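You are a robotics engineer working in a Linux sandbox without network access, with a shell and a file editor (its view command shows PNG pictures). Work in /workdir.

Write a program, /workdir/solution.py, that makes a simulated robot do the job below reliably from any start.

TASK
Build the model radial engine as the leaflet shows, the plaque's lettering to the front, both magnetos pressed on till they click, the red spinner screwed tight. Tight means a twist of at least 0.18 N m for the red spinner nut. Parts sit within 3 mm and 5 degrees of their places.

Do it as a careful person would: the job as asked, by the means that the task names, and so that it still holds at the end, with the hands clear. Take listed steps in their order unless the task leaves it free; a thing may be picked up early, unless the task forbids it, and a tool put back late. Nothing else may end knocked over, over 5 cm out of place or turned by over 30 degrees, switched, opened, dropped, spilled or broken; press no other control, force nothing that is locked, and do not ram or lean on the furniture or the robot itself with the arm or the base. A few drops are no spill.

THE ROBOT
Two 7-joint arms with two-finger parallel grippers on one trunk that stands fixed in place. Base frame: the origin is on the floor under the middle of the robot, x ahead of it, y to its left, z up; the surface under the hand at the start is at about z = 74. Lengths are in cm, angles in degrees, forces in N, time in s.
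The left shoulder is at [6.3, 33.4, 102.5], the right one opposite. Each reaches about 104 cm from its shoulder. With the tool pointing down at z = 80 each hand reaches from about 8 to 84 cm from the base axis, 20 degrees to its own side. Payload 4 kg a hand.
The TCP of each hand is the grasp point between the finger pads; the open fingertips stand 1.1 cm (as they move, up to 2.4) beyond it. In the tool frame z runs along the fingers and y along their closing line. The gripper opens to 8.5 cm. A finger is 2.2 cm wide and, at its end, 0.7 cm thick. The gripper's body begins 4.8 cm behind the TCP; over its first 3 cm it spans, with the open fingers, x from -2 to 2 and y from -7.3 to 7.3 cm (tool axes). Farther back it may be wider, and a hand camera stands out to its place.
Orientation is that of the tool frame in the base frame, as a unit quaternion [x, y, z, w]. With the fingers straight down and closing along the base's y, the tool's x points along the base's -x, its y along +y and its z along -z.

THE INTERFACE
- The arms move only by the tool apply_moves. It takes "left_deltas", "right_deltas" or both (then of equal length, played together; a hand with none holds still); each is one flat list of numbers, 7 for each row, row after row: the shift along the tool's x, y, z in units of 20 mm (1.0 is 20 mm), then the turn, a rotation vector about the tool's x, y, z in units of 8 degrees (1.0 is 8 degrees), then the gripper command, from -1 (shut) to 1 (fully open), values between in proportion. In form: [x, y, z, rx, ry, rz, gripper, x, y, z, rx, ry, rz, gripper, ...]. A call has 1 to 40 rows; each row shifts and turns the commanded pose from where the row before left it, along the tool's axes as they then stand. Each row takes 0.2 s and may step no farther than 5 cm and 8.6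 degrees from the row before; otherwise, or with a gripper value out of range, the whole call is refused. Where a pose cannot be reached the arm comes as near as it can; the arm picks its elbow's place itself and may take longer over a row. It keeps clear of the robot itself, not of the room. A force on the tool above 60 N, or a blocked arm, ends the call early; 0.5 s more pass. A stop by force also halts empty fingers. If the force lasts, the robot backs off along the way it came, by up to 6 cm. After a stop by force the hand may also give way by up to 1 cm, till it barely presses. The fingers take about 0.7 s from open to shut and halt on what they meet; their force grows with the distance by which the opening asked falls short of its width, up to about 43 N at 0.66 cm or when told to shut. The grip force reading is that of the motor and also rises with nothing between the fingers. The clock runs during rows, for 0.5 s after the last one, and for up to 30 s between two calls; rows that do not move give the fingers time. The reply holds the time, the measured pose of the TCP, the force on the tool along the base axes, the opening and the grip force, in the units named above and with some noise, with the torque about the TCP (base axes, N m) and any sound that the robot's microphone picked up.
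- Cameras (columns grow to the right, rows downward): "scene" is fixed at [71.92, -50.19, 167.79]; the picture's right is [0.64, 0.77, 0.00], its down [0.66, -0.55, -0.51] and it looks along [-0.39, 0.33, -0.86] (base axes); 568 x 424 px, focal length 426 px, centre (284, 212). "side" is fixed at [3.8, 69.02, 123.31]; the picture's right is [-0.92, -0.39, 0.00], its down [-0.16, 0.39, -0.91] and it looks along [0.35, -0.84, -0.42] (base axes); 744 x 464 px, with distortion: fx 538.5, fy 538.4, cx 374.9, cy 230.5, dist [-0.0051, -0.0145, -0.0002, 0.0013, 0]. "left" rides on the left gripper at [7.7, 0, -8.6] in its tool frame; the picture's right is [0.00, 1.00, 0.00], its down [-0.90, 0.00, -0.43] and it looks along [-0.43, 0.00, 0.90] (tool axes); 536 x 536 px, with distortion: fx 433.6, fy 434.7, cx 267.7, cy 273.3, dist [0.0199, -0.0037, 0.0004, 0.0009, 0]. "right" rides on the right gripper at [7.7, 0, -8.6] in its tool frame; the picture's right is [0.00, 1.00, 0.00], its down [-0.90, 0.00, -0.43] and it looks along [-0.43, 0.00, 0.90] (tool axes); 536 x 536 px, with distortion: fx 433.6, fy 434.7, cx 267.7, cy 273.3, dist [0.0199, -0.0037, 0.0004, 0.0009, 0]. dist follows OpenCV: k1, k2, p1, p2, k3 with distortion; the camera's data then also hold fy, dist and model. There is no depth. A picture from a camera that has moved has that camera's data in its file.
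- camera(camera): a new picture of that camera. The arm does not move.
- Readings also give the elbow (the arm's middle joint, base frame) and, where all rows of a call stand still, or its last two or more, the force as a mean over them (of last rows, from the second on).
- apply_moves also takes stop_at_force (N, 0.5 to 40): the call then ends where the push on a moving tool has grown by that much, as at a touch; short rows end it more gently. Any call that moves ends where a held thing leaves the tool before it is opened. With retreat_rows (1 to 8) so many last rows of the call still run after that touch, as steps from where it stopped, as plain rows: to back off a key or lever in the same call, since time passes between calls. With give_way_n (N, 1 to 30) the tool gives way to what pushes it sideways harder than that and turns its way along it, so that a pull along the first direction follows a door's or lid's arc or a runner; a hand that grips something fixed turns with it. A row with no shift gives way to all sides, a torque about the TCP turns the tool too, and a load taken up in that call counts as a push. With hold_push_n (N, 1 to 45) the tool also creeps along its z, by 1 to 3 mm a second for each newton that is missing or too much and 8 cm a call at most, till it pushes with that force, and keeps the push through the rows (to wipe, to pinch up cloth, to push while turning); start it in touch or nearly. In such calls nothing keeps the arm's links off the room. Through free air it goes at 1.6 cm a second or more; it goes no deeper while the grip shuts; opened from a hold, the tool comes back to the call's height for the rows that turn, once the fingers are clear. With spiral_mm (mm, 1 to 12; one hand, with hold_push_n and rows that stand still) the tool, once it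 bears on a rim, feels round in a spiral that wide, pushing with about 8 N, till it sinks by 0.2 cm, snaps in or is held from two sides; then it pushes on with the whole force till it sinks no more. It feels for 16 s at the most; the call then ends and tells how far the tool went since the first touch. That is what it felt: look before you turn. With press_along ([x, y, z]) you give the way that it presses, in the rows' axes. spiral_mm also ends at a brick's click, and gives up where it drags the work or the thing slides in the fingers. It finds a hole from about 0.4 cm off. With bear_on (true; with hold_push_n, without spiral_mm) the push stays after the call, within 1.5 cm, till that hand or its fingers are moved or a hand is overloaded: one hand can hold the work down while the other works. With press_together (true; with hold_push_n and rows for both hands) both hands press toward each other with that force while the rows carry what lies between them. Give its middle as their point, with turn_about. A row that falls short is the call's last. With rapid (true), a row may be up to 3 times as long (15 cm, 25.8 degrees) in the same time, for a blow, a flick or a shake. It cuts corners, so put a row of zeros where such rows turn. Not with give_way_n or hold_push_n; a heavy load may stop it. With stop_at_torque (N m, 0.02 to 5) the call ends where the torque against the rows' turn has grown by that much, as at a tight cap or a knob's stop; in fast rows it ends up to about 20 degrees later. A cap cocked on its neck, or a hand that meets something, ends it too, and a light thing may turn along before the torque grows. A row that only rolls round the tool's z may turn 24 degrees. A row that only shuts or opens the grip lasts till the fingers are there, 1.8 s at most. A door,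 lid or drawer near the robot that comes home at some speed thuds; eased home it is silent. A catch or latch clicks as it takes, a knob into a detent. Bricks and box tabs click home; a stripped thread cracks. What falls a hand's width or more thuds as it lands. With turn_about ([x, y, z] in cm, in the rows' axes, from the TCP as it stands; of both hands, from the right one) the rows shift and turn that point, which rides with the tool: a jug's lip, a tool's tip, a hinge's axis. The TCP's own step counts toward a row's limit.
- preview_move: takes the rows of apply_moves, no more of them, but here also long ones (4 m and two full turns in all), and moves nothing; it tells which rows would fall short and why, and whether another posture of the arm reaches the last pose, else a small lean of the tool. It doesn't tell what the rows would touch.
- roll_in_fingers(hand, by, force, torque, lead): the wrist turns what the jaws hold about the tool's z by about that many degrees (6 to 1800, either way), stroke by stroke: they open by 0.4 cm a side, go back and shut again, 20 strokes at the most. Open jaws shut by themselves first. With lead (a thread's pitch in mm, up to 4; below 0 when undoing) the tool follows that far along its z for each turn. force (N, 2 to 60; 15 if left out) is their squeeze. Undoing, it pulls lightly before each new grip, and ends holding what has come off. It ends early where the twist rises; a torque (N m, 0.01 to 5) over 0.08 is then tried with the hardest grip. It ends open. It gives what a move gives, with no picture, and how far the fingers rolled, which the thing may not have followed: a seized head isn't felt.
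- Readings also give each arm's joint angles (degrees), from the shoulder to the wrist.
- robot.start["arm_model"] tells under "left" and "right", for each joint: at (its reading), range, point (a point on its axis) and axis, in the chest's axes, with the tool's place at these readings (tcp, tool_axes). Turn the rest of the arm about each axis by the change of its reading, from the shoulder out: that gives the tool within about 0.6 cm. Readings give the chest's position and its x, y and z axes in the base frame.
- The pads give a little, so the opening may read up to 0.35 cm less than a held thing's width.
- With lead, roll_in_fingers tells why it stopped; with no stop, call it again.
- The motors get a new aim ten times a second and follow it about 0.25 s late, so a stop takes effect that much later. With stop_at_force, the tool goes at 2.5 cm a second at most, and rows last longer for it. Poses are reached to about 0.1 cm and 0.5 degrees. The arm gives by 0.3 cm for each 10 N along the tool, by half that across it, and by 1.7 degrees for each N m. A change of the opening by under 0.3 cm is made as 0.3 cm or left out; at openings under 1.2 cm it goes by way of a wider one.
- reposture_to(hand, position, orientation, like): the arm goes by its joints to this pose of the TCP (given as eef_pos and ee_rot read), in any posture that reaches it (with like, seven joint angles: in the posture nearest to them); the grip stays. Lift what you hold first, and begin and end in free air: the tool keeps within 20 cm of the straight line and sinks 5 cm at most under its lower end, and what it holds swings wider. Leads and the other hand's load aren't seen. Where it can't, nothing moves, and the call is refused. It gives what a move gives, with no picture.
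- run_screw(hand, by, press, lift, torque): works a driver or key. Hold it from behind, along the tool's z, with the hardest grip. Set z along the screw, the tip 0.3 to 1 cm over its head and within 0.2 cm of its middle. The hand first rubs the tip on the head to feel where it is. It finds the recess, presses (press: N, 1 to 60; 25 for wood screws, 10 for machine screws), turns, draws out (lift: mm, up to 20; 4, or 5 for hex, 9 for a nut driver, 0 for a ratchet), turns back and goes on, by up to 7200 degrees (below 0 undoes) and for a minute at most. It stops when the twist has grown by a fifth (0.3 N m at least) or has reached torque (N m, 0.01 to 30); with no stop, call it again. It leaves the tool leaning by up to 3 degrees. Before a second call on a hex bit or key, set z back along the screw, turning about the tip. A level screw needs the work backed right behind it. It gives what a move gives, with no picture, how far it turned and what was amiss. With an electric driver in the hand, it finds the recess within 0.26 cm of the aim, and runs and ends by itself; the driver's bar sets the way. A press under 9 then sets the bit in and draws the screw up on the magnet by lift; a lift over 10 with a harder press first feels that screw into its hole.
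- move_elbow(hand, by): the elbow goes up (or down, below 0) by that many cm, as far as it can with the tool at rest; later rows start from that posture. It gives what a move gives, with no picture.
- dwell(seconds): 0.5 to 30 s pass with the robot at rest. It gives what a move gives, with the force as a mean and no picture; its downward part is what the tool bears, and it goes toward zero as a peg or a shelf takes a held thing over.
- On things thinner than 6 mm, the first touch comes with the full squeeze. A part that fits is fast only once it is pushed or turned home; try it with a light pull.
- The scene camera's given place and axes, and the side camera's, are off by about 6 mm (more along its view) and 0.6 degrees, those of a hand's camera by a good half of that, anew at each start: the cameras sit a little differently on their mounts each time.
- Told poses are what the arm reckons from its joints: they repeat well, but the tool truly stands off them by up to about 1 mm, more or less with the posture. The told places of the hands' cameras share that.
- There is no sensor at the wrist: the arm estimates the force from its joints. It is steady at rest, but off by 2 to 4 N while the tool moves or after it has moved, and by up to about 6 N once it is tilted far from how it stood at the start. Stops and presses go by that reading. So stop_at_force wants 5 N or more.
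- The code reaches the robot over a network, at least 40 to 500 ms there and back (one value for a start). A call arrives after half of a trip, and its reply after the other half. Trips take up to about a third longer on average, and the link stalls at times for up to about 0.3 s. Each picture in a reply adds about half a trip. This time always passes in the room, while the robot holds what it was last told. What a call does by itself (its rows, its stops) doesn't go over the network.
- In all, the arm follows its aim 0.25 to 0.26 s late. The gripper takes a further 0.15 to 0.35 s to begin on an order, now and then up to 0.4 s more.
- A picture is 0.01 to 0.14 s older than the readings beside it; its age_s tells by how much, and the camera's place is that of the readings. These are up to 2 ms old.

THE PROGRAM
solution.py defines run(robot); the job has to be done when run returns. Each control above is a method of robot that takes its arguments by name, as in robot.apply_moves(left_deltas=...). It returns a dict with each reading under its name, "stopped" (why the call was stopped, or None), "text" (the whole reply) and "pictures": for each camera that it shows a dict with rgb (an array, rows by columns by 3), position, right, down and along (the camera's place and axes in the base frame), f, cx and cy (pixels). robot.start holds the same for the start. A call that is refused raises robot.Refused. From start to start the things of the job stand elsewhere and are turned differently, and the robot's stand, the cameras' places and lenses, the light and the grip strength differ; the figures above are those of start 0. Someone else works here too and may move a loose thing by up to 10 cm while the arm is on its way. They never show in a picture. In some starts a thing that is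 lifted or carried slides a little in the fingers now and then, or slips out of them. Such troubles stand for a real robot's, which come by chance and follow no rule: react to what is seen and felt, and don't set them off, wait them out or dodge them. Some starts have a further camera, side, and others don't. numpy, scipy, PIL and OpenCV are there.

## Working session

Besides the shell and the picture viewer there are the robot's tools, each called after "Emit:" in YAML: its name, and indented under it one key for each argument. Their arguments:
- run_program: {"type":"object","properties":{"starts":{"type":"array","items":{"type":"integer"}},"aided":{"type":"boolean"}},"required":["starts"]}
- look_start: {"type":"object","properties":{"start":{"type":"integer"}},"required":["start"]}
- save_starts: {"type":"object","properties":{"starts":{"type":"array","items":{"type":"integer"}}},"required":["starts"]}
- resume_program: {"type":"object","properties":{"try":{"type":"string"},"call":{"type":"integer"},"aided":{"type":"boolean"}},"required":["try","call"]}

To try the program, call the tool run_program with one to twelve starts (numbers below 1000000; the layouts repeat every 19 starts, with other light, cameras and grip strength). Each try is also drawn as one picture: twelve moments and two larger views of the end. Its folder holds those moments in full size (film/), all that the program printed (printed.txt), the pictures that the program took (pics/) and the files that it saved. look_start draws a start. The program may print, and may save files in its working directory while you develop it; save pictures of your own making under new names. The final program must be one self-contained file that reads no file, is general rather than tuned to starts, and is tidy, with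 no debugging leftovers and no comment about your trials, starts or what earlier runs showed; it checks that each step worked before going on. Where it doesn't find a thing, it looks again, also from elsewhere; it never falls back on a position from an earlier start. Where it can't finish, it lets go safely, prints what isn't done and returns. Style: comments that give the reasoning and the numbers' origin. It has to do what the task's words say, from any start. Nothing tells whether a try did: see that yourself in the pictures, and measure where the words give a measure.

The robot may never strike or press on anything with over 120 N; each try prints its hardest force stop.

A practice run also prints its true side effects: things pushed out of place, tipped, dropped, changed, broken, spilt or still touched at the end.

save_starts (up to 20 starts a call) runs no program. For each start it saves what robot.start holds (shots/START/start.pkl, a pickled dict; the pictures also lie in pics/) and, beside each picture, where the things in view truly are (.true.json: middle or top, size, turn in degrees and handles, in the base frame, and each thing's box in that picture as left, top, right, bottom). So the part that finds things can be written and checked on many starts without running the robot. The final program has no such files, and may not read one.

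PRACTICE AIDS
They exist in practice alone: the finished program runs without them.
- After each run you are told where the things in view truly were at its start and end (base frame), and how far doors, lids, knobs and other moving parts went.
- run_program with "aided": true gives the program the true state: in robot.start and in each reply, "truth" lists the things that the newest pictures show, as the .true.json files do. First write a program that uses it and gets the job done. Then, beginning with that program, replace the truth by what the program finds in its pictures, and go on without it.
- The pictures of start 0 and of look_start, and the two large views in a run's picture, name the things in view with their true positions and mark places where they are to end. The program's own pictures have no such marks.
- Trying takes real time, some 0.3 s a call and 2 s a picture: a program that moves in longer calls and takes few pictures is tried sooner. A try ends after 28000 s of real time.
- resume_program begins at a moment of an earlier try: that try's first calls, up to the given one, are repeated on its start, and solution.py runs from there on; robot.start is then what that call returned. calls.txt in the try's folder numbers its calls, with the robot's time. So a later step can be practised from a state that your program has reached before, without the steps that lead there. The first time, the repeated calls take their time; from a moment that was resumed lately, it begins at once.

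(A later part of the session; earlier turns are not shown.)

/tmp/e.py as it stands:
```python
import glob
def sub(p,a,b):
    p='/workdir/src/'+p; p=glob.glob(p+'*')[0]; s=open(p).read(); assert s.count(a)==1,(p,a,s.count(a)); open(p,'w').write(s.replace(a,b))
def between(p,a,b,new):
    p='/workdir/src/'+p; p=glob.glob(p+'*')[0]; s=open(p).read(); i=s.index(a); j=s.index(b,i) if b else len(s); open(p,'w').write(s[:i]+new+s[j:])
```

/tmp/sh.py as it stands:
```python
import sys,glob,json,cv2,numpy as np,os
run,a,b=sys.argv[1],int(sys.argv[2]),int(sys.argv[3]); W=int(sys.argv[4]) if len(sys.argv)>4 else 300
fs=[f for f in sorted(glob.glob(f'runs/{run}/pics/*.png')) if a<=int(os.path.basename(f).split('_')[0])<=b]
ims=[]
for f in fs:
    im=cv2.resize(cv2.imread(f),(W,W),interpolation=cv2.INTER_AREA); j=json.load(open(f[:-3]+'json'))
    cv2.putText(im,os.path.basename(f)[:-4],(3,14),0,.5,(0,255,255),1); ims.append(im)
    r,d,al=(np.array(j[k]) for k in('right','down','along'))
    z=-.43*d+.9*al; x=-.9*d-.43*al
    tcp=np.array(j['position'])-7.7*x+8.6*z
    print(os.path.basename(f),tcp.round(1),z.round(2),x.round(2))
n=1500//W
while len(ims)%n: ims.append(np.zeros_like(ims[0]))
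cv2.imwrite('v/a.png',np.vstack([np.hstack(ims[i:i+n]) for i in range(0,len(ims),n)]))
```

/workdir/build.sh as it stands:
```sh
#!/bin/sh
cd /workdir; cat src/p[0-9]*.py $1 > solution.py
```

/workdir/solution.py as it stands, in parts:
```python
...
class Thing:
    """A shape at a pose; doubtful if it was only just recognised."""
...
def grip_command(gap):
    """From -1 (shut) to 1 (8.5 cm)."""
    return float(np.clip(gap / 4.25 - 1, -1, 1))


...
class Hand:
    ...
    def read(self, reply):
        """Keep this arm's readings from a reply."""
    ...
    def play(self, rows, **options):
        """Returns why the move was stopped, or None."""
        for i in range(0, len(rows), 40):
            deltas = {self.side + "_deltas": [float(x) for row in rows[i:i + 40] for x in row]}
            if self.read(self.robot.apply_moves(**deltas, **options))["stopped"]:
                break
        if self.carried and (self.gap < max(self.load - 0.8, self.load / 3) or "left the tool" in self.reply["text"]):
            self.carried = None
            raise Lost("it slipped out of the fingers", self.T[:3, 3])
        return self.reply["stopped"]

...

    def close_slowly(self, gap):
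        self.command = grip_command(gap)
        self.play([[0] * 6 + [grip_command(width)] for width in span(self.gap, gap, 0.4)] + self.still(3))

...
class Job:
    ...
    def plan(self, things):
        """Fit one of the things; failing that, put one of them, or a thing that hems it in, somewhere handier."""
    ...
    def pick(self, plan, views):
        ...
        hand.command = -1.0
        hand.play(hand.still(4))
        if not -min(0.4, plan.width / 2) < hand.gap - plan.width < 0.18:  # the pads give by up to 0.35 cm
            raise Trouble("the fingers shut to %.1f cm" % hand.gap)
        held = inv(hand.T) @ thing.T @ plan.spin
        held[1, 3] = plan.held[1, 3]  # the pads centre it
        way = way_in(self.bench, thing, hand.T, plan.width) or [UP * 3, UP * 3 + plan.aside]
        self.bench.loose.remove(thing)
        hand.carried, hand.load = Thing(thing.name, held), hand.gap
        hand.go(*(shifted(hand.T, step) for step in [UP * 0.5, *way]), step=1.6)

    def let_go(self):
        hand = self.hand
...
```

```bash
cd /workdir && python3 - <<'E'
exec(open('/tmp/e.py').read())
sub('p70',"""        hand.carried, hand.load = Thing(thing.name, held), hand.gap
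""","""        hand.carried, hand.load = Thing(thing.name, held), hand.gap
        if plan.seat is None:
            hand.hold_lightly()  # the hand may lean far over, and it has nothing to push
""")
sub('p50',"""        if self.carried and (self.gap < max(self.load - 0.8, self.load / 3) or "left the tool" in self.reply["text"]):
""","""        empty = self.gap < max(self.load - 0.8, self.load / 3) or self.reply[self.side + "_grasp_force"] < 2.5
        if self.carried and (empty or "left the tool" in self.reply["text"]):
""")
sub('p50',"""    def close_slowly(""","""    def hold_lightly(self):
        \"\"\"Ease the grip to about 11 N: the full squeeze shoots a part that works loose along the fingers like a pip.\"\"\"
        if self.gap - 0.3 > 1.2:  # any narrower, and the fingers would open on the way
            self.command = grip_command(self.gap - 0.3)

    def close_slowly(""")
E
./build.sh; grep -n '.\{121,\}' solution.py; python3 -c "import solution"; diff /tmp/final_031.py solution.py; md5sum solution.py; grep -n "\.carried\b.* = \|carried, " solution.py
```

```text
1168c1168,1169
<         if self.carried and (self.gap < max(self.load - 0.8, self.load / 3) or "left the tool" in self.reply["text"]):
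---
>         empty = self.gap < max(self.load - 0.8, self.load / 3) or self.reply[self.side + "_grasp_force"] < 2.5
>         if self.carried and (empty or "left the tool" in self.reply["text"]):
1224a1226,1230
>     def hold_lightly(self):
>         """Ease the grip to about 11 N: the full squeeze shoots a part that works loose along the fingers like a pip."""
>         if self.gap - 0.3 > 1.2:  # any narrower, and the fingers would open on the way
>             self.command = grip_command(self.gap - 0.3)
> 
1811a1818,1819
>         if plan.seat is None:
>             hand.hold_lightly()  # the hand may lean far over, and it has nothing to push
e11e108c20235a705515034577c38201  solution.py
1095:        self.carried = None  # the part in the fingers, with its pose in the tool's frame
1170:            self.carried = None
1223:        self.command, self.carried = grip_command(gap), None
1817:        hand.carried, hand.load = Thing(thing.name, held), hand.gap
1854:        hand, part, stand = self.hand, self.hand.carried, self.bench.stand
1934:        hand.carried = None
```

Emit:
run_program:
  starts: [7603,5707,5713,5717,5704,5705,5715]

```text
start 7603: the program ran to its end; ended at 1714 s after 602 calls; force stops 0; side effects: none; picture: runs/035_start7603/film.png
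truly, at the start (base frame, cm): engine stand middle [58.2, -4.0, 83.9], turned -101.0 degrees; engine cylinder middle [42.3, 10.5, 76.1], turned 124.0 degrees; engine cylinder middle [52.7, 11.6, 76.3], turned 21.0 degrees; engine cylinder middle [42.1, 21.7, 76.3], turned 67.0 degrees; engine cylinder middle [45.3, 27.9, 76.3], turned 177.0 degrees; engine cylinder middle [50.1, 20.0, 76.3], turned 82.0 degrees; engine cylinder middle [57.6, 22.3, 76.3], turned 71.0 degrees; engine cylinder middle [55.5, 30.6, 76.3], turned 114.0 degrees; brass plaque middle [60.7, 17.3, 76.2], turned -96.0 degrees; cam gear middle [59.0, -28.4, 75.6], turned -89.0 degrees; front cover middle [58.9, -19.4, 76.3], turned -89.0 degrees; nose case middle [59.1, -35.7, 76.0], turned -89.0 degrees; thrust collar middle [48.1, -29.6, 75.4], turned 65.0 degrees; wooden propeller middle [67.0, -26.9, 75.6], turned -89.0 degrees; hub plate middle [39.7, -19.0, 75.0], turned -37.0 degrees; magneto middle [51.2, -18.5, 76.0], turned -89.0 degrees
truly, at the end (base frame, cm): engine stand middle [58.2, -4.0, 83.9], turned -101.0 degrees; engine cylinder middle [63.4, -9.9, 83.3], turned -63.0 degrees; engine cylinder middle [58.1, -10.0, 83.3], turned -114.0 degrees; engine cylinder middle [65.2, -0.6, 83.3], turned 40.0 degrees; engine cylinder middle [66.5, -5.7, 83.3], turned -11.0 degrees; engine cylinder middle [54.7, -6.0, 83.3], turned -165.0 degrees; engine cylinder middle [60.4, 1.5, 83.3], turned 92.0 degrees; engine cylinder middle [55.7, -0.9, 83.3], turned 143.0 degrees; brass plaque middle [50.8, -2.6, 77.3], turned -101.0 degrees; front cover middle [60.6, -4.5, 86.0], turned -101.0 degrees; nose case middle [60.6, -4.5, 88.5], turned -20.0 degrees; thrust collar middle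 [60.6, -4.5, 90.1], turned 100.0 degrees; wooden propeller middle [60.6, -4.5, 91.3], turned -102.0 degrees; hub plate middle [60.6, -4.5, 92.4], turned -168.0 degrees; magneto middle [61.1, -2.0, 87.6], turned -34.0 degrees; magneto middle [60.1, -7.0, 87.6], turned 163.0 degrees
The engine is built.

start 5707: the program ran to its end; ended at 1997 s after 707 calls; force stops 0; side effects: none; picture: runs/035_start5707/film.png
truly, at the start (base frame, cm): engine stand middle [52.0, -9.1, 83.9], turned -84.0 degrees; engine cylinder middle [60.3, 7.0, 76.3], turned -178.0 degrees; engine cylinder middle [40.0, 19.0, 76.3], turned 0.0 degrees; engine cylinder middle [51.6, 4.4, 75.4], turned -175.0 degrees; engine cylinder middle [52.3, 11.8, 76.3], turned 144.0 degrees; engine cylinder middle [40.9, 9.7, 76.3], turned -136.0 degrees; engine cylinder middle [34.6, 33.6, 75.3], turned -162.0 degrees; engine cylinder middle [46.7, 25.3, 76.3], turned 113.0 degrees; brass plaque middle [57.6, 14.5, 76.2], turned -90.0 degrees; cam gear middle [53.1, -34.5, 75.6], turned -177.0 degrees; front cover middle [52.7, -24.1, 76.3], turned -88.0 degrees; nose case middle [53.4, -40.4, 76.0], turned -88.0 degrees; thrust collar middle [35.7, -44.0, 75.4], turned -135.0 degrees; wooden propeller middle [65.3, -35.1, 75.3], turned -89.0 degrees; hub plate middle [43.9, -41.8, 75.3], turned 27.0 degrees; magneto middle [43.4, -24.0, 76.0], turned -28.0 degrees
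truly, at the end (base frame, cm): engine stand middle [52.1, -9.1, 83.9], turned -84.0 degrees; engine cylinder middle [53.8, -14.8, 83.3], turned -96.0 degrees; engine cylinder middle [48.7, -6.8, 83.3], turned 161.0 degrees; engine cylinder middle [60.5, -8.2, 83.3], turned 6.0 degrees; engine cylinder middle [58.7, -13.1, 83.3], turned -45.0 degrees; engine cylinder middle [57.7, -3.7, 83.3], turned 58.0 degrees; engine cylinder middle [52.5, -3.1, 83.3], turned 109.0 degrees; engine cylinder middle [49.3, -12.0, 83.3], turned -148.0 degrees; brass plaque middle [44.5, -9.9, 77.3], turned -84.0 degrees; cam gear middle [54.4, -8.8, 85.3], turned -172.0 degrees; front cover middle [54.4, -8.8, 86.0], turned 96.0 degrees; nose case middle [54.5, -8.8, 88.5], turned 9.0 degrees; thrust collar middle [54.4, -8.8, 90.1], turned -96.0 degrees; wooden propeller middle [54.5, -8.8, 91.3], turned 97.0 degrees; hub plate middle [54.5, -8.8, 92.4], turned 61.0 degrees; magneto middle [54.2, -6.3, 87.6], turned 50.0 degrees
The engine is built.

start 5713: the program ran to its end; ended at 1695 s after 649 calls; force stops 0; side effects: none; picture: runs/035_start5713/film.png
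truly, at the start (base frame, cm): engine stand middle [46.8, -11.6, 83.9], turned 86.0 degrees; engine cylinder middle [30.3, 24.8, 76.2], turned -24.0 degrees; engine cylinder middle [36.3, 17.5, 76.3], turned -87.0 degrees; engine cylinder middle [40.8, -2.2, 75.3], turned -15.0 degrees; engine cylinder middle [44.0, 15.9, 76.3], turned -51.0 degrees; engine cylinder middle [54.2, 1.4, 76.3], turned 173.0 degrees; engine cylinder middle [30.6, 7.9, 76.3], turned -120.0 degrees; engine cylinder middle [31.6, 18.0, 76.3], turned 90.0 degrees; brass plaque middle [52.6, 9.5, 76.2], turned -90.0 degrees; cam gear middle [48.1, -37.0, 75.6], turned 39.0 degrees; front cover middle [48.3, -29.5, 76.3], turned -90.0 degrees; nose case middle [50.7, -46.8, 76.0], turned 161.0 degrees; thrust collar middle [39.6, -49.7, 75.4], turned -102.0 degrees; wooden propeller middle [58.6, -43.1, 75.6], turned -75.0 degrees; hub plate middle [40.0, -23.3, 75.0], turned -113.0 degrees; magneto middle [40.6, -28.5, 76.0], turned -90.0 degrees
truly, at the end (base frame, cm): engine stand middle [46.8, -11.6, 83.9], turned 86.0 degrees; engine cylinder middle [46.2, -5.7, 83.3], turned 73.0 degrees; engine cylinder middle [40.3, -15.9, 83.3], turned -133.0 degrees; engine cylinder middle [40.9, -6.5, 83.3], turned 124.0 degrees; engine cylinder middle [45.3, -17.4, 83.3], turned -81.0 degrees; engine cylinder middle [49.6, -14.4, 83.3], turned -30.0 degrees; engine cylinder middle [50.0, -9.2, 83.3], turned 22.0 degrees; engine cylinder middle [38.3, -11.0, 83.3], turned 176.0 degrees; brass plaque middle [54.3, -12.2, 77.3], turned 86.0 degrees; cam gear middle [44.4, -11.5, 85.3], turned -130.0 degrees; front cover middle [44.4, -11.5, 86.0], turned 86.0 degrees; nose case middle [44.4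, -11.4, 88.5], turned -114.0 degrees; thrust collar middle [44.4, -11.5, 90.1], turned -50.0 degrees; wooden propeller middle [44.4, -11.4, 91.3], turned 86.0 degrees; hub plate middle [44.4, -11.4, 92.4], turned -118.0 degrees; magneto middle [44.6, -8.9, 87.6], turned -16.0 degrees
The engine is built.

start 5717: the program ran to its end; ended at 2194 s after 786 calls; force stops 0; side effects: none; picture: runs/035_start5717/film.png
truly, at the start (base frame, cm): engine stand middle [50.3, -0.4, 83.9], turned -167.0 degrees; engine cylinder middle [36.5, 33.6, 76.3], turned 20.0 degrees; engine cylinder middle [39.1, 26.5, 76.3], turned -144.0 degrees; engine cylinder middle [39.1, 16.6, 76.3], turned -1.0 degrees; engine cylinder middle [47.8, 33.2, 76.3], turned 143.0 degrees; engine cylinder middle [36.7, 9.0, 75.3], turned -173.0 degrees; engine cylinder middle [46.7, 19.2, 76.3], turned -115.0 degrees; engine cylinder middle [55.8, 29.4, 76.3], turned -34.0 degrees; brass plaque middle [56.7, 20.3, 76.2], turned -91.0 degrees; cam gear middle [53.0, -28.1, 75.6], turned -84.0 degrees; front cover middle [52.2, -19.1, 76.3], turned -84.0 degrees; nose case middle [53.7, -35.3, 76.0], turned -84.0 degrees; thrust collar middle [46.5, -13.4, 75.0], turned -77.0 degrees; wooden propeller middle [60.8, -25.8, 75.6], turned -84.0 degrees; hub plate middle [34.6, -28.5, 75.3], turned 74.0 degrees; magneto middle [45.2, -19.2, 76.0], turned -64.0 degrees
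truly, at the end (base frame, cm): engine stand middle [50.3, -0.4, 83.9], turned -167.0 degrees; engine cylinder middle [47.1, -7.4, 83.3], turned -128.0 degrees; engine cylinder middle [44.8, -2.7, 83.3], turned -180.0 degrees; engine cylinder middle [52.2, 3.2, 83.3], turned 77.0 degrees; engine cylinder middle [52.2, -8.6, 83.3], turned -77.0 degrees; engine cylinder middle [56.3, -5.3, 83.3], turned -26.0 degrees; engine cylinder middle [47.0, 2.0, 83.3], turned 129.0 degrees; engine cylinder middle [56.2, -0.1, 83.3], turned 26.0 degrees; brass plaque middle [48.6, 7.1, 77.3], turned -167.0 degrees; front cover middle [50.8, -2.7, 86.0], turned 13.0 degrees; nose case middle [50.8, -2.7, 88.5], turned -51.0 degrees; thrust collar middle [50.8, -2.7, 90.1], turned 150.0 degrees; wooden propeller middle [50.8, -2.7, 91.3], turned -167.0 degrees; hub plate middle [50.8, -2.7, 92.4], turned 69.0 degrees; magneto middle [53.3, -2.1, 87.6], turned -64.0 degrees; magneto middle [48.3, -3.3, 87.6], turned -86.0 degrees
cylinder: it is no longer where it was
cylinder: it slipped out of the fingers
cylinder: it binds in its slot
The engine is built.

start 5704: the program ran to its end; ended at 1706 s after 680 calls; force stops 0; side effects: none; picture: runs/035_start5704/film.png
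truly, at the start (base frame, cm): engine stand middle [49.1, -11.3, 83.9], turned 106.0 degrees; engine cylinder middle [38.3, 11.1, 75.4], turned 92.0 degrees; engine cylinder middle [44.2, 3.1, 76.3], turned -22.0 degrees; engine cylinder middle [46.6, 21.4, 76.3], turned 140.0 degrees; engine cylinder middle [53.5, 23.4, 76.3], turned 98.0 degrees; engine cylinder middle [56.2, 9.5, 76.3], turned -125.0 degrees; engine cylinder middle [62.9, 18.3, 76.3], turned 177.0 degrees; engine cylinder middle [49.8, 11.0, 76.3], turned 96.0 degrees; brass plaque middle [62.6, 9.5, 76.2], turned -90.0 degrees; cam gear middle [55.7, -39.5, 75.6], turned 85.0 degrees; front cover middle [58.3, -29.5, 76.3], turned -90.0 degrees; nose case middle [59.3, -46.6, 76.0], turned 88.0 degrees; thrust collar middle [50.9, -39.5, 75.4], turned -93.0 degrees; wooden propeller middle [70.2, -47.4, 75.5], turned 121.0 degrees; hub plate middle [44.1, -27.1, 75.3], turned 105.0 degrees; magneto middle [50.6, -28.5, 76.0], turned -90.0 degrees
truly, at the end (base frame, cm): engine stand middle [49.1, -11.3, 83.9], turned 106.0 degrees; engine cylinder middle [46.5, -5.9, 83.3], turned 93.0 degrees; engine cylinder middle [44.5, -17.6, 83.3], turned -112.0 degrees; engine cylinder middle [41.9, -8.5, 83.3], turned 145.0 degrees; engine cylinder middle [41.0, -13.6, 83.3], turned -164.0 degrees; engine cylinder middle [51.4, -8.0, 83.3], turned 42.0 degrees; engine cylinder middle [52.8, -13.0, 83.3], turned -10.0 degrees; engine cylinder middle [49.8, -17.3, 83.3], turned -61.0 degrees; brass plaque middle [56.4, -9.2, 77.3], turned 106.0 degrees; cam gear middle [46.9, -12.0, 85.3], turned -41.0 degrees; front cover middle [46.8, -12.0, 86.0], turned -74.0 degrees; nose case middle [46.8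, -12.0, 88.5], turned -167.0 degrees; thrust collar middle [46.8, -12.0, 90.1], turned -50.0 degrees; wooden propeller middle [46.9, -12.0, 91.3], turned -73.0 degrees; hub plate middle [46.9, -12.0, 92.4], turned -116.0 degrees; magneto middle [46.1, -9.5, 87.6], turned 6.0 degrees
cylinder: it slipped out of the fingers
hub plate: no way to grip it
The engine is built.

start 5705: the program ran to its end; ended at 2476 s after 910 calls; force stops 0; side effects: none; picture: runs/035_start5705/film.png
truly, at the start (base frame, cm): engine stand middle [47.3, 8.6, 83.9], turned -103.0 degrees; engine cylinder middle [44.3, 48.2, 75.8], turned 110.0 degrees; engine cylinder middle [30.6, 30.1, 75.4], turned -59.0 degrees; engine cylinder middle [38.9, 26.3, 76.3], turned 169.0 degrees; engine cylinder middle [50.8, 46.6, 76.3], turned 44.0 degrees; engine cylinder middle [48.4, 37.6, 76.3], turned -174.0 degrees; engine cylinder middle [32.9, 43.6, 75.8], turned 44.0 degrees; engine cylinder middle [50.0, 26.4, 76.3], turned 138.0 degrees; brass plaque middle [57.1, 29.5, 76.2], turned -91.0 degrees; cam gear middle [50.3, -19.7, 75.6], turned 175.0 degrees; front cover middle [54.1, -12.1, 76.3], turned -92.0 degrees; nose case middle [54.6, -25.6, 76.0], turned -141.0 degrees; thrust collar middle [39.9, -5.3, 75.0], turned 73.0 degrees; wooden propeller middle [64.9, -22.6, 75.6], turned 101.0 degrees; hub plate middle [36.0, -11.1, 75.3], turned 130.0 degrees; magneto middle [46.4, -10.8, 76.0], turned -92.0 degrees
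truly, at the end (base frame, cm): engine stand middle [47.3, 8.6, 83.9], turned -103.0 degrees; engine cylinder middle [43.8, 6.8, 83.3], turned -167.0 degrees; engine cylinder middle [55.6, 6.7, 83.3], turned -13.0 degrees; engine cylinder middle [44.9, 11.8, 83.3], turned 141.0 degrees; engine cylinder middle [54.4, 11.8, 83.3], turned 38.0 degrees; engine cylinder middle [47.0, 2.6, 83.3], turned -116.0 degrees; engine cylinder middle [52.3, 2.6, 83.3], turned -65.0 degrees; engine cylinder middle [49.7, 14.1, 83.3], turned 90.0 degrees; brass plaque middle [39.9, 10.3, 77.3], turned -103.0 degrees; cam gear middle [49.7, 8.1, 85.3], turned 17.0 degrees; front cover middle [49.7, 8.1, 86.0], turned -103.0 degrees; nose case middle [49.7, 8.1, 88.5], turned -86.0 degrees; thrust collar middle [49.7, 8.1, 90.1], turned -116.0 degrees; wooden propeller middle [49.6, 8.1, 91.3], turned 76.0 degrees; hub plate middle [49.7, 8.1, 92.4], turned 144.0 degrees; magneto middle [50.2, 10.5, 87.6], turned -118.0 degrees
propeller: it is no longer where it was
The engine is built.

start 5715: the program ran to its end; ended at 2145 s after 784 calls; force stops 0; side effects: none; picture: runs/035_start5715/film.png
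truly, at the start (base frame, cm): engine stand middle [49.3, 3.8, 83.9], turned 42.0 degrees; engine cylinder middle [36.9, 35.0, 76.3], turned -114.0 degrees; engine cylinder middle [29.4, 36.0, 76.1], turned 180.0 degrees; engine cylinder middle [28.8, 12.7, 75.6], turned 150.0 degrees; engine cylinder middle [44.4, 38.4, 76.3], turned 118.0 degrees; engine cylinder middle [30.3, 24.9, 76.3], turned -150.0 degrees; engine cylinder middle [46.5, 20.0, 76.3], turned -60.0 degrees; engine cylinder middle [51.9, 32.9, 76.3], turned -15.0 degrees; brass plaque middle [52.6, 24.5, 76.2], turned -90.0 degrees; cam gear middle [48.3, -23.5, 75.6], turned -90.0 degrees; front cover middle [48.3, -14.5, 76.3], turned -90.0 degrees; nose case middle [48.3, -30.8, 76.0], turned -90.0 degrees; thrust collar middle [40.2, -35.6, 75.0], turned 145.0 degrees; wooden propeller middle [56.3, -22.0, 75.6], turned -90.0 degrees; hub plate middle [30.2, -33.1, 75.3], turned -17.0 degrees; magneto middle [40.6, -13.5, 76.0], turned -90.0 degrees
truly, at the end (base frame, cm): engine stand middle [49.3, 3.8, 83.9], turned 42.0 degrees; engine cylinder middle [41.7, 5.2, 83.3], turned -177.0 degrees; engine cylinder middle [49.4, -0.2, 83.3], turned -74.0 degrees; engine cylinder middle [53.3, 3.3, 83.3], turned -22.0 degrees; engine cylinder middle [44.2, 0.7, 83.3], turned -125.0 degrees; engine cylinder middle [43.6, 10.1, 83.3], turned 132.0 degrees; engine cylinder middle [48.7, 11.6, 83.3], turned 80.0 degrees; engine cylinder middle [53.0, 8.5, 83.3], turned 29.0 degrees; brass plaque middle [54.4, -1.8, 77.3], turned 42.0 degrees; cam gear middle [47.7, 5.6, 85.3], turned 158.0 degrees; front cover middle [47.7, 5.6, 86.0], turned -138.0 degrees; nose case middle [47.7, 5.6,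 88.5], turned -45.0 degrees; wooden propeller middle [47.7, 5.6, 91.3], turned -139.0 degrees; hub plate middle [47.7, 5.6, 92.4], turned 88.0 degrees; magneto middle [49.6, 7.3, 87.6], turned -78.0 degrees; magneto middle [45.8, 3.9, 87.6], turned -42.0 degrees
The engine is built.
```

```bash
cd /workdir; cat /tmp/end.py; python3 /tmp/end.py 035; cp v/a.png v/end.png; python3 /tmp/sh.py 035_start5705 130 900 107 | wc -l
```

```text
exec(open('/workdir/src/dev.py').read())
ims=[]
for r in sorted(glob.glob('/workdir/runs/%s_*'%sys.argv[1])):
    F=sorted(glob.glob(r+'/pics/*.png'),key=lambda f:int(f.split('/')[-1].split('_')[0]))
    im=cv2.imread(F[-1])[:,:,::-1].copy()[90:490,68:468].copy(); cv2.putText(im,r.split('_')[-1],(3,16),0,.6,(255,255,0),2); ims.append(im)
sheet(ims,4,'/workdir/v/a.png')
166
```

View /workdir/v/end.png

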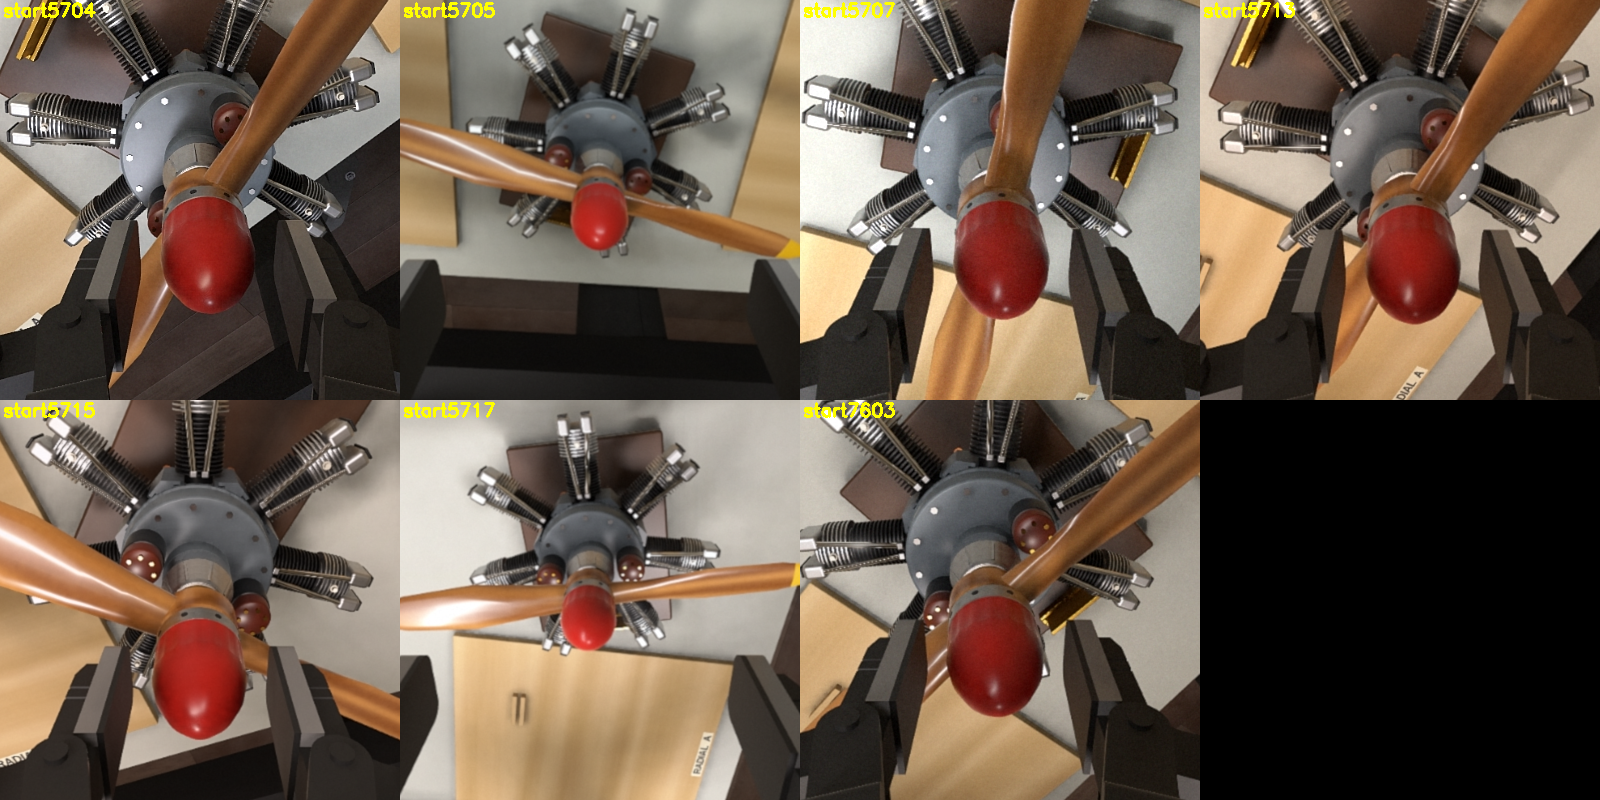

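View /workdir/v/a.png

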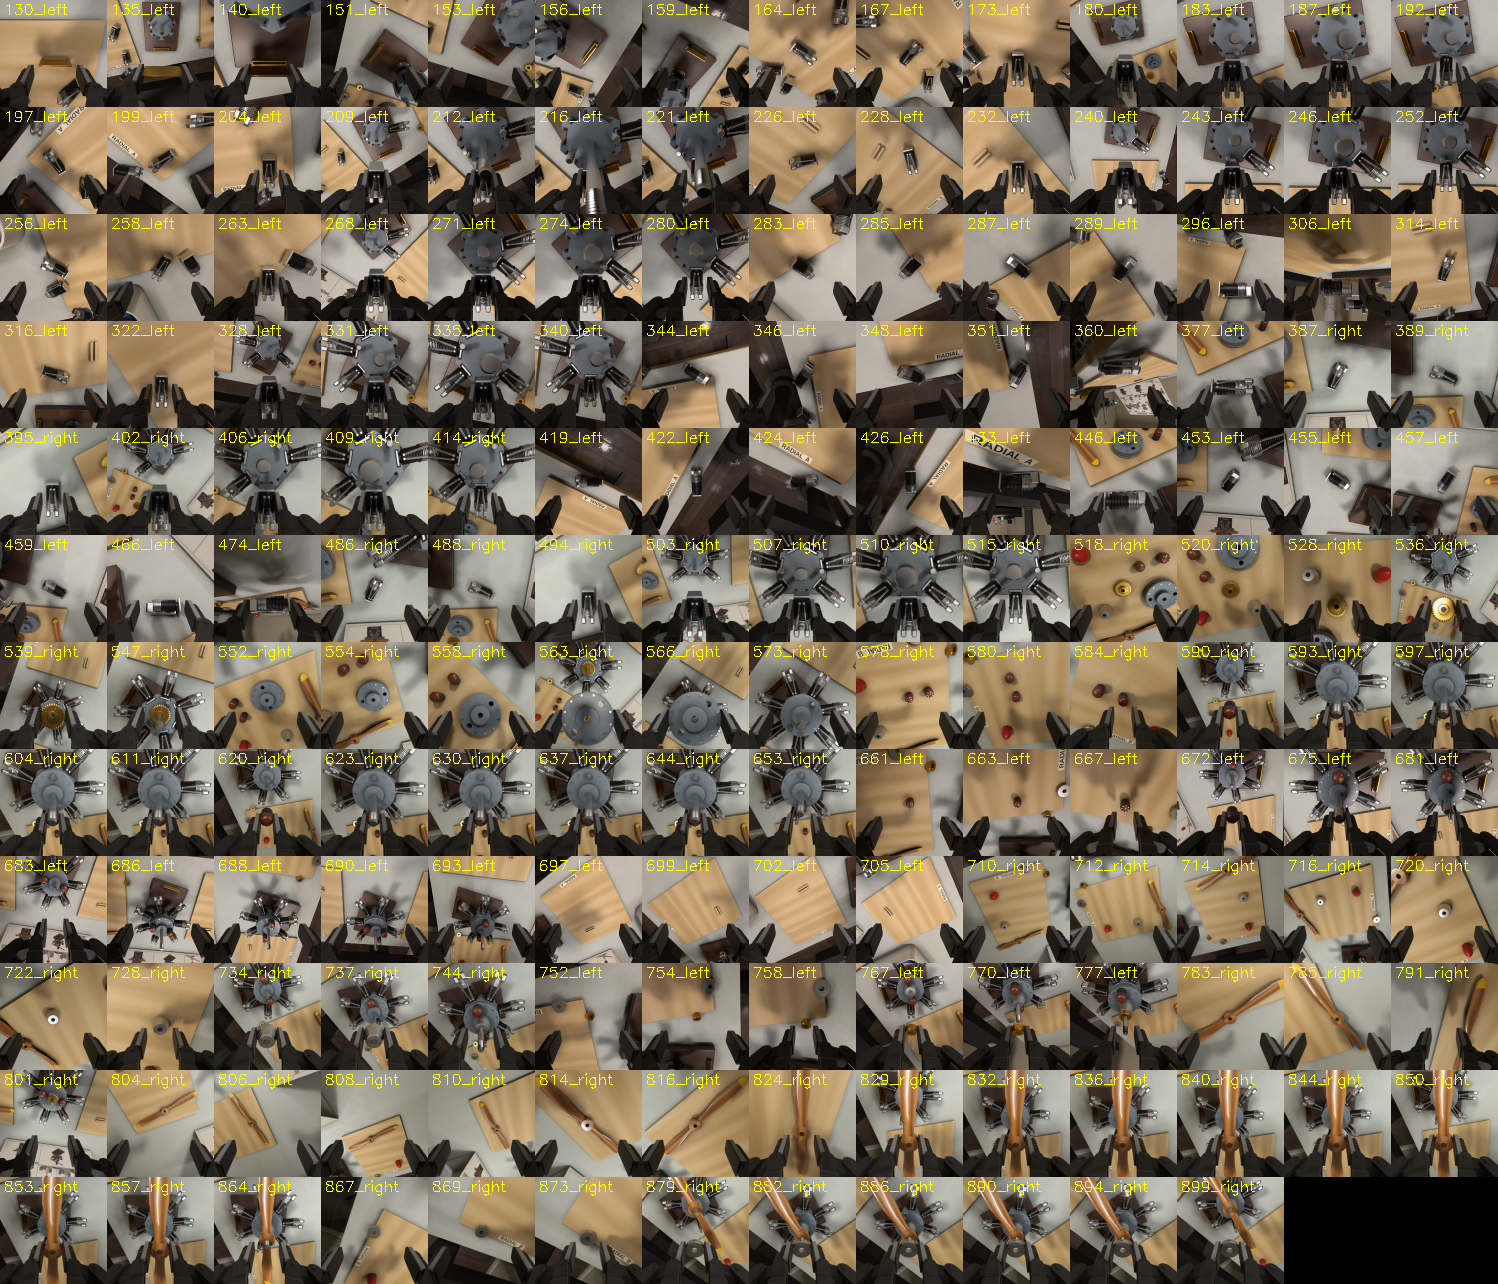

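Emit:
run_program:
  starts: [5700,5702,5706,5708,5710,5711,5716]

```text
start 5700: the program ran to its end; ended at 2044 s after 690 calls; force stops 0; side effects: none; picture: runs/036_start5700/film.png
truly, at the start (base frame, cm): engine stand middle [37.4, -11.4, 83.9], turned 109.0 degrees; engine cylinder middle [29.0, 15.3, 76.3], turned -19.0 degrees; engine cylinder middle [25.9, 8.6, 76.2], turned -30.0 degrees; engine cylinder middle [26.8, 2.5, 76.2], turned -4.0 degrees; engine cylinder middle [38.0, 21.7, 76.3], turned 2.0 degrees; engine cylinder middle [44.3, 10.3, 76.3], turned -81.0 degrees; engine cylinder middle [40.8, 28.8, 75.3], turned 4.0 degrees; engine cylinder middle [38.8, 11.5, 76.3], turned 64.0 degrees; brass plaque middle [47.5, 9.0, 76.2], turned -88.0 degrees; cam gear middle [45.0, -36.8, 75.6], turned 178.0 degrees; front cover middle [44.5, -28.8, 76.3], turned -94.0 degrees; nose case middle [43.4, -45.0, 76.0], turned -94.0 degrees; thrust collar middle [37.2, -39.1, 75.4], turned -121.0 degrees; wooden propeller middle [52.0, -36.8, 75.6], turned -94.0 degrees; hub plate middle [34.7, -45.1, 75.3], turned -174.0 degrees; magneto middle [36.2, -26.6, 76.0], turned 73.0 degrees
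truly, at the end (base frame, cm): engine stand middle [37.4, -11.4, 83.9], turned 109.0 degrees; engine cylinder middle [34.5, -6.2, 83.3], turned 96.0 degrees; engine cylinder middle [41.1, -12.9, 83.3], turned -7.0 degrees; engine cylinder middle [38.3, -17.3, 83.3], turned -59.0 degrees; engine cylinder middle [29.4, -14.1, 83.3], turned -161.0 degrees; engine cylinder middle [30.0, -8.9, 83.3], turned 147.0 degrees; engine cylinder middle [33.0, -17.8, 83.3], turned -110.0 degrees; engine cylinder middle [39.4, -7.9, 83.3], turned 44.0 degrees; brass plaque middle [44.6, -9.0, 77.3], turned 108.0 degrees; cam gear middle [35.1, -12.2, 85.3], turned 5.0 degrees; front cover middle [35.1, -12.2, 86.0], turned -71.0 degrees; nose case middle [35.1, -12.1, 88.5], turned 23.0 degrees; thrust collar middle [35.1, -12.2, 90.1], turned -78.0 degrees; wooden propeller middle [35.1, -12.1, 91.3], turned 109.0 degrees; hub plate middle [35.1, -12.2, 92.4], turned -112.0 degrees; magneto middle [35.9, -14.6, 87.6], turned 46.0 degrees
magneto: it is no longer where it was
The engine is built.

start 5702: the program ran to its end; ended at 1914 s after 652 calls; force stops 0; side effects: none; picture: runs/036_start5702/film.png
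truly, at the start (base frame, cm): engine stand middle [35.9, 9.1, 83.9], turned 101.0 degrees; engine cylinder middle [24.4, 47.1, 75.9], turned 174.0 degrees; engine cylinder middle [25.1, 27.3, 76.3], turned -74.0 degrees; engine cylinder middle [26.1, 40.0, 76.3], turned 131.0 degrees; engine cylinder middle [39.1, 39.7, 76.3], turned 157.0 degrees; engine cylinder middle [37.6, 45.6, 76.3], turned 0.0 degrees; engine cylinder middle [38.0, 25.5, 76.3], turned -46.0 degrees; engine cylinder middle [47.0, 39.0, 76.3], turned -122.0 degrees; brass plaque middle [47.2, 28.6, 76.2], turned -92.0 degrees; cam gear middle [43.7, -18.9, 75.6], turned -88.0 degrees; front cover middle [44.8, -7.3, 76.3], turned 37.0 degrees; nose case middle [44.0, -26.2, 76.0], turned -88.0 degrees; thrust collar middle [36.7, -12.5, 75.4], turned 100.0 degrees; wooden propeller middle [55.8, -20.0, 75.4], turned 89.0 degrees; hub plate middle [36.2, -22.8, 75.3], turned 41.0 degrees; magneto middle [35.7, -9.2, 76.0], turned -88.0 degrees
truly, at the end (base frame, cm): engine stand middle [35.9, 9.1, 83.9], turned 101.0 degrees; engine cylinder middle [36.0, 3.1, 83.3], turned -66.0 degrees; engine cylinder middle [30.7, 3.2, 83.3], turned -118.0 degrees; engine cylinder middle [28.9, 12.5, 83.3], turned 140.0 degrees; engine cylinder middle [33.7, 14.6, 83.3], turned 88.0 degrees; engine cylinder middle [39.4, 7.1, 83.3], turned -15.0 degrees; engine cylinder middle [38.4, 12.2, 83.3], turned 37.0 degrees; engine cylinder middle [27.6, 7.5, 83.3], turned -169.0 degrees; brass plaque middle [43.3, 10.5, 77.3], turned 101.0 degrees; cam gear middle [33.5, 8.6, 85.3], turned 91.0 degrees; front cover middle [33.5, 8.6, 86.0], turned -79.0 degrees; nose case middle [33.5, 8.6, 88.5],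 turned -13.0 degrees; thrust collar middle [33.5, 8.6, 90.1], turned 142.0 degrees; wooden propeller middle [33.5, 8.6, 91.3], turned 101.0 degrees; hub plate middle [33.5, 8.6, 92.4], turned 78.0 degrees; magneto middle [33.0, 11.1, 87.6], turned -81.0 degrees
The engine is built.

start 5706: the program ran to its end; ended at 2434 s after 914 calls; force stops 0; side effects: none; picture: runs/036_start5706/film.png
truly, at the start (base frame, cm): engine stand middle [46.8, -5.0, 83.9], turned 84.0 degrees; engine cylinder middle [32.2, 24.2, 76.3], turned 18.0 degrees; engine cylinder middle [35.3, 33.0, 75.9], turned 65.0 degrees; engine cylinder middle [29.0, 8.5, 76.1], turned 39.0 degrees; engine cylinder middle [42.9, 33.6, 75.9], turned -132.0 degrees; engine cylinder middle [45.0, 19.0, 76.3], turned 81.0 degrees; engine cylinder middle [45.5, 6.3, 76.3], turned -1.0 degrees; engine cylinder middle [45.5, 26.8, 76.3], turned 1.0 degrees; brass plaque middle [52.6, 14.5, 76.2], turned -90.0 degrees; cam gear middle [44.8, -33.0, 75.6], turned -62.0 degrees; front cover middle [52.3, -22.3, 76.3], turned -104.0 degrees; nose case middle [48.3, -40.8, 76.0], turned -90.0 degrees; thrust collar middle [29.2, -43.5, 75.0], turned -55.0 degrees; wooden propeller middle [58.2, -43.8, 75.6], turned 112.0 degrees; hub plate middle [30.3, -19.9, 75.3], turned 44.0 degrees; magneto middle [40.6, -23.5, 76.0], turned -90.0 degrees
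truly, at the end (base frame, cm): engine stand middle [46.6, -4.8, 83.9], turned 89.0 degrees; engine cylinder middle [40.6, 0.1, 83.3], turned 127.0 degrees; engine cylinder middle [49.7, -2.3, 83.3], turned 25.0 degrees; engine cylinder middle [49.6, -7.5, 83.3], turned -27.0 degrees; engine cylinder middle [45.4, -10.7, 83.3], turned -78.0 degrees; engine cylinder middle [38.2, -4.7, 83.3], turned 179.0 degrees; engine cylinder middle [45.7, 1.1, 83.3], turned 76.0 degrees; engine cylinder middle [40.4, -9.4, 83.3], turned -130.0 degrees; brass plaque middle [54.2, -5.0, 77.3], turned 89.0 degrees; cam gear middle [44.2, -4.8, 85.3], turned -13.0 degrees; front cover middle [44.2, -4.8, 86.0], turned 89.0 degrees; nose case middle [44.2, -4.8, 88.5], turned -2.0 degrees; wooden propeller middle [44.2, -4.8, 91.3], turned -91.0 degrees; hub plate middle [44.2, -4.8, 92.4], turned 54.0 degrees; magneto middle [44.2, -7.3, 87.6], turned 162.0 degrees; magneto middle [44.3, -2.2, 87.6], turned -132.0 degrees
cylinder: it slipped out of the fingers
cylinder: it binds in its slot
front cover: it does not go over the studs
front cover: it does not go over the studs
hub plate: it slipped out of the fingers
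The engine is built.

start 5708: the program ran to its end; ended at 1813 s after 636 calls; force stops 0; side effects: none; picture: runs/036_start5708/film.png
truly, at the start (base frame, cm): engine stand middle [35.3, -4.0, 83.9], turned 92.0 degrees; engine cylinder middle [35.4, 30.2, 76.2], turned -102.0 degrees; engine cylinder middle [26.5, 21.2, 76.3], turned -115.0 degrees; engine cylinder middle [29.3, 6.4, 76.3], turned -15.0 degrees; engine cylinder middle [44.5, 22.5, 76.3], turned -147.0 degrees; engine cylinder middle [50.3, 9.7, 76.3], turned 126.0 degrees; engine cylinder middle [44.2, 31.3, 76.3], turned -173.0 degrees; engine cylinder middle [37.2, 20.6, 76.3], turned 65.0 degrees; brass plaque middle [46.1, 14.0, 76.2], turned -91.0 degrees; cam gear middle [42.6, -30.4, 75.6], turned 163.0 degrees; front cover middle [43.3, -21.6, 76.3], turned 127.0 degrees; nose case middle [43.3, -40.8, 76.0], turned -90.0 degrees; thrust collar middle [28.7, -26.4, 75.4], turned -71.0 degrees; wooden propeller middle [57.8, -38.1, 75.1], turned -138.0 degrees; hub plate middle [25.1, -41.3, 75.3], turned 26.0 degrees; magneto middle [35.6, -23.5, 76.0], turned -90.0 degrees
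truly, at the end (base frame, cm): engine stand middle [35.3, -4.0, 83.9], turned 92.0 degrees; engine cylinder middle [28.9, 0.4, 83.3], turned 131.0 degrees; engine cylinder middle [29.3, -9.0, 83.3], turned -126.0 degrees; engine cylinder middle [38.2, -1.3, 83.3], turned 28.0 degrees; engine cylinder middle [33.9, 1.8, 83.3], turned 80.0 degrees; engine cylinder middle [26.8, -4.4, 83.3], turned -178.0 degrees; engine cylinder middle [38.4, -6.5, 83.3], turned -23.0 degrees; engine cylinder middle [34.5, -10.0, 83.3], turned -75.0 degrees; brass plaque middle [42.9, -3.7, 77.3], turned 93.0 degrees; cam gear middle [32.9, -4.1, 85.3], turned -155.0 degrees; front cover middle [32.8, -4.2, 86.0], turned -88.0 degrees; nose case middle [32.9, -4.1, 88.5], turned -3.0 degrees; thrust collar middle [32.9, -4.2, 90.1], turned -34.0 degrees; wooden propeller middle [32.9, -4.1, 91.3], turned -88.0 degrees; hub plate middle [32.9, -4.1, 92.4], turned 148.0 degrees; magneto middle [33.0, -6.7, 87.6], turned 161.0 degrees
cylinder: it is no longer where it was
The engine is built.

start 5710: the program ran to its end; ended at 2434 s after 1039 calls; force stops 0; side effects: none; picture: runs/036_start5710/film.png
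truly, at the start (base frame, cm): engine stand middle [48.1, 8.0, 83.9], turned -112.0 degrees; engine cylinder middle [47.1, 21.4, 76.3], turned -7.0 degrees; engine cylinder middle [63.2, 27.7, 75.3], turned -85.0 degrees; engine cylinder middle [34.7, 49.9, 75.3], turned 174.0 degrees; engine cylinder middle [42.0, 31.2, 76.3], turned 125.0 degrees; engine cylinder middle [33.2, 22.8, 76.3], turned -174.0 degrees; engine cylinder middle [33.1, 32.9, 76.3], turned -111.0 degrees; engine cylinder middle [52.0, 42.4, 76.3], turned 95.0 degrees; brass plaque middle [52.6, 29.5, 76.2], turned -90.0 degrees; cam gear middle [48.3, -18.5, 75.6], turned -90.0 degrees; front cover middle [48.3, -9.5, 76.3], turned -90.0 degrees; nose case middle [50.2, -25.0, 76.0], turned -118.0 degrees; thrust collar middle [51.2, -30.9, 75.0], turned 179.0 degrees; wooden propeller middle [56.3, -17.0, 75.6], turned -90.0 degrees; hub plate middle [31.0, -28.8, 75.3], turned -106.0 degrees; magneto middle [40.6, -8.5, 76.0], turned -90.0 degrees
truly, at the end (base frame, cm): engine stand middle [48.1, 8.0, 83.9], turned -112.0 degrees; engine cylinder middle [51.2, 13.1, 83.3], turned 81.0 degrees; engine cylinder middle [52.1, 1.3, 83.3], turned -73.0 degrees; engine cylinder middle [55.9, 4.9, 83.3], turned -22.0 degrees; engine cylinder middle [55.6, 10.1, 83.3], turned 30.0 degrees; engine cylinder middle [46.2, 11.6, 83.3], turned 133.0 degrees; engine cylinder middle [44.3, 6.7, 83.3], turned -176.0 degrees; engine cylinder middle [46.9, 2.1, 83.3], turned -125.0 degrees; brass plaque middle [41.0, 10.8, 77.3], turned -111.0 degrees; cam gear middle [50.3, 7.2, 85.3], turned 95.0 degrees; front cover middle [50.3, 7.1, 86.0], turned 68.0 degrees; nose case middle [44.4, -25.6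, 76.3], turned 152.0 degrees; thrust collar middle [51.2, -30.9, 75.0], turned 179.0 degrees; wooden propeller middle [56.3, -17.0, 75.6], turned -90.0 degrees; hub plate middle [31.0, -28.8, 75.3], turned -106.0 degrees; magneto middle [51.2, 9.5, 87.6], turned 56.0 degrees
cylinder: it binds in its slot
cylinder: it slipped out of the fingers
nose case: it slipped out of the fingers
nose case: it is not to be seen
nose case: it is no longer where it was
nose case: it is no longer where it was
nose case: it is no longer where it was
nose case: it is no longer where it was
nose case: it is no longer where it was
nose case: it is no longer where it was
nose case: it is not to be seen
Stopped: the nose case could not be fitted. Not fitted: 1 nose case, 1 thrust collar, 1 propeller, 1 hub plate, 1 spinner.

start 5711: the program ran to its end; ended at 1735 s after 675 calls; force stops 0; side effects: none; picture: runs/036_start5711/film.png
truly, at the start (base frame, cm): engine stand middle [48.0, 8.4, 83.9], turned -82.0 degrees; engine cylinder middle [43.7, 38.4, 76.3], turned -171.0 degrees; engine cylinder middle [41.5, 29.4, 76.3], turned -73.0 degrees; engine cylinder middle [42.9, 20.9, 76.1], turned 115.0 degrees; engine cylinder middle [50.5, 40.4, 76.3], turned 80.0 degrees; engine cylinder middle [56.3, 19.2, 75.4], turned -167.0 degrees; engine cylinder middle [49.9, 27.9, 76.3], turned 67.0 degrees; engine cylinder middle [57.2, 42.5, 76.3], turned 0.0 degrees; brass plaque middle [57.6, 29.5, 76.2], turned -90.0 degrees; cam gear middle [56.5, -15.8, 75.6], turned 123.0 degrees; front cover middle [55.6, -7.3, 76.3], turned 94.0 degrees; nose case middle [54.8, -26.2, 76.0], turned -93.0 degrees; thrust collar middle [36.2, -10.8, 75.0], turned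 -94.0 degrees; wooden propeller middle [66.1, -23.3, 75.6], turned -95.0 degrees; hub plate middle [43.0, -12.6, 75.3], turned -76.0 degrees; magneto middle [46.6, -8.1, 76.0], turned 135.0 degrees
truly, at the end (base frame, cm): engine stand middle [48.0, 8.4, 83.9], turned -82.0 degrees; engine cylinder middle [56.3, 9.6, 83.3], turned 8.0 degrees; engine cylinder middle [48.1, 14.4, 83.3], turned 111.0 degrees; engine cylinder middle [44.6, 10.5, 83.3], turned 163.0 degrees; engine cylinder middle [49.9, 2.7, 83.3], turned -94.0 degrees; engine cylinder middle [53.4, 14.0, 83.3], turned 60.0 degrees; engine cylinder middle [45.4, 5.3, 83.3], turned -146.0 degrees; engine cylinder middle [54.8, 4.6, 83.3], turned -43.0 degrees; brass plaque middle [40.5, 7.3, 77.3], turned -82.0 degrees; cam gear middle [50.3, 8.7, 85.3], turned -43.0 degrees; front cover middle [50.3, 8.7, 86.0], turned -82.0 degrees; nose case middle [50.3, 8.8, 88.5], turned -22.0 degrees; thrust collar middle [50.4, 8.7, 90.1], turned 98.0 degrees; wooden propeller middle [50.3, 8.8, 91.3], turned -82.0 degrees; hub plate middle [50.4, 8.8, 92.4], turned -62.0 degrees; magneto middle [50.0, 11.3, 87.6], turned 134.0 degrees
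The engine is built.

start 5716: the program ran to its end; ended at 2280 s after 838 calls; force stops 0; side effects: none; picture: runs/036_start5716/film.png
truly, at the start (base frame, cm): engine stand middle [42.2, -10.8, 83.9], turned -81.0 degrees; engine cylinder middle [29.6, 24.6, 76.3], turned -38.0 degrees; engine cylinder middle [28.5, 14.5, 76.3], turned -123.0 degrees; engine cylinder middle [20.3, 4.3, 75.3], turned -96.0 degrees; engine cylinder middle [40.0, 22.1, 76.3], turned -171.0 degrees; engine cylinder middle [41.8, 12.1, 76.3], turned 83.0 degrees; engine cylinder middle [39.4, 3.9, 76.3], turned -79.0 degrees; engine cylinder middle [41.6, 31.7, 75.3], turned -15.0 degrees; brass plaque middle [47.1, 9.7, 76.2], turned -91.0 degrees; cam gear middle [45.0, -37.5, 75.6], turned -80.0 degrees; front cover middle [44.2, -29.2, 76.3], turned -9.0 degrees; nose case middle [46.4, -43.1, 76.0], turned 16.0 degrees; thrust collar middle [37.4, -39.8, 75.4], turned 159.0 degrees; wooden propeller middle [61.4, -42.4, 74.7], turned 96.0 degrees; hub plate middle [29.1, -27.0, 75.3], turned -85.0 degrees; magneto middle [36.3, -29.7, 76.0], turned 54.0 degrees
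truly, at the end (base frame, cm): engine stand middle [42.2, -10.8, 83.9], turned -81.0 degrees; engine cylinder middle [42.3, -4.8, 83.3], turned 112.0 degrees; engine cylinder middle [38.7, -8.7, 83.3], turned 163.0 degrees; engine cylinder middle [44.2, -16.5, 83.3], turned -94.0 degrees; engine cylinder middle [50.5, -9.5, 83.3], turned 9.0 degrees; engine cylinder middle [47.5, -5.2, 83.3], turned 61.0 degrees; engine cylinder middle [49.0, -14.5, 83.3], turned -42.0 degrees; engine cylinder middle [39.6, -13.9, 83.3], turned -145.0 degrees; brass plaque middle [34.6, -12.0, 77.3], turned -81.0 degrees; cam gear middle [44.5, -10.4, 85.3], turned 128.0 degrees; front cover middle [44.5, -10.5, 86.0], turned -82.0 degrees; nose case middle [44.5, -10.5, 88.5], turned 110.0 degrees; thrust collar middle [44.6, -10.5, 90.1], turned -168.0 degrees; wooden propeller middle [44.5, -10.5, 91.3], turned -81.0 degrees; hub plate middle [44.5, -10.5, 92.4], turned 1.0 degrees; magneto middle [44.1, -7.9, 87.6], turned 145.0 degrees
cylinder: it is no longer where it was
cylinder: it slipped out of the fingers
cam gear: it slipped out of the fingers
cam gear: it is no longer where it was
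The engine is built.
```

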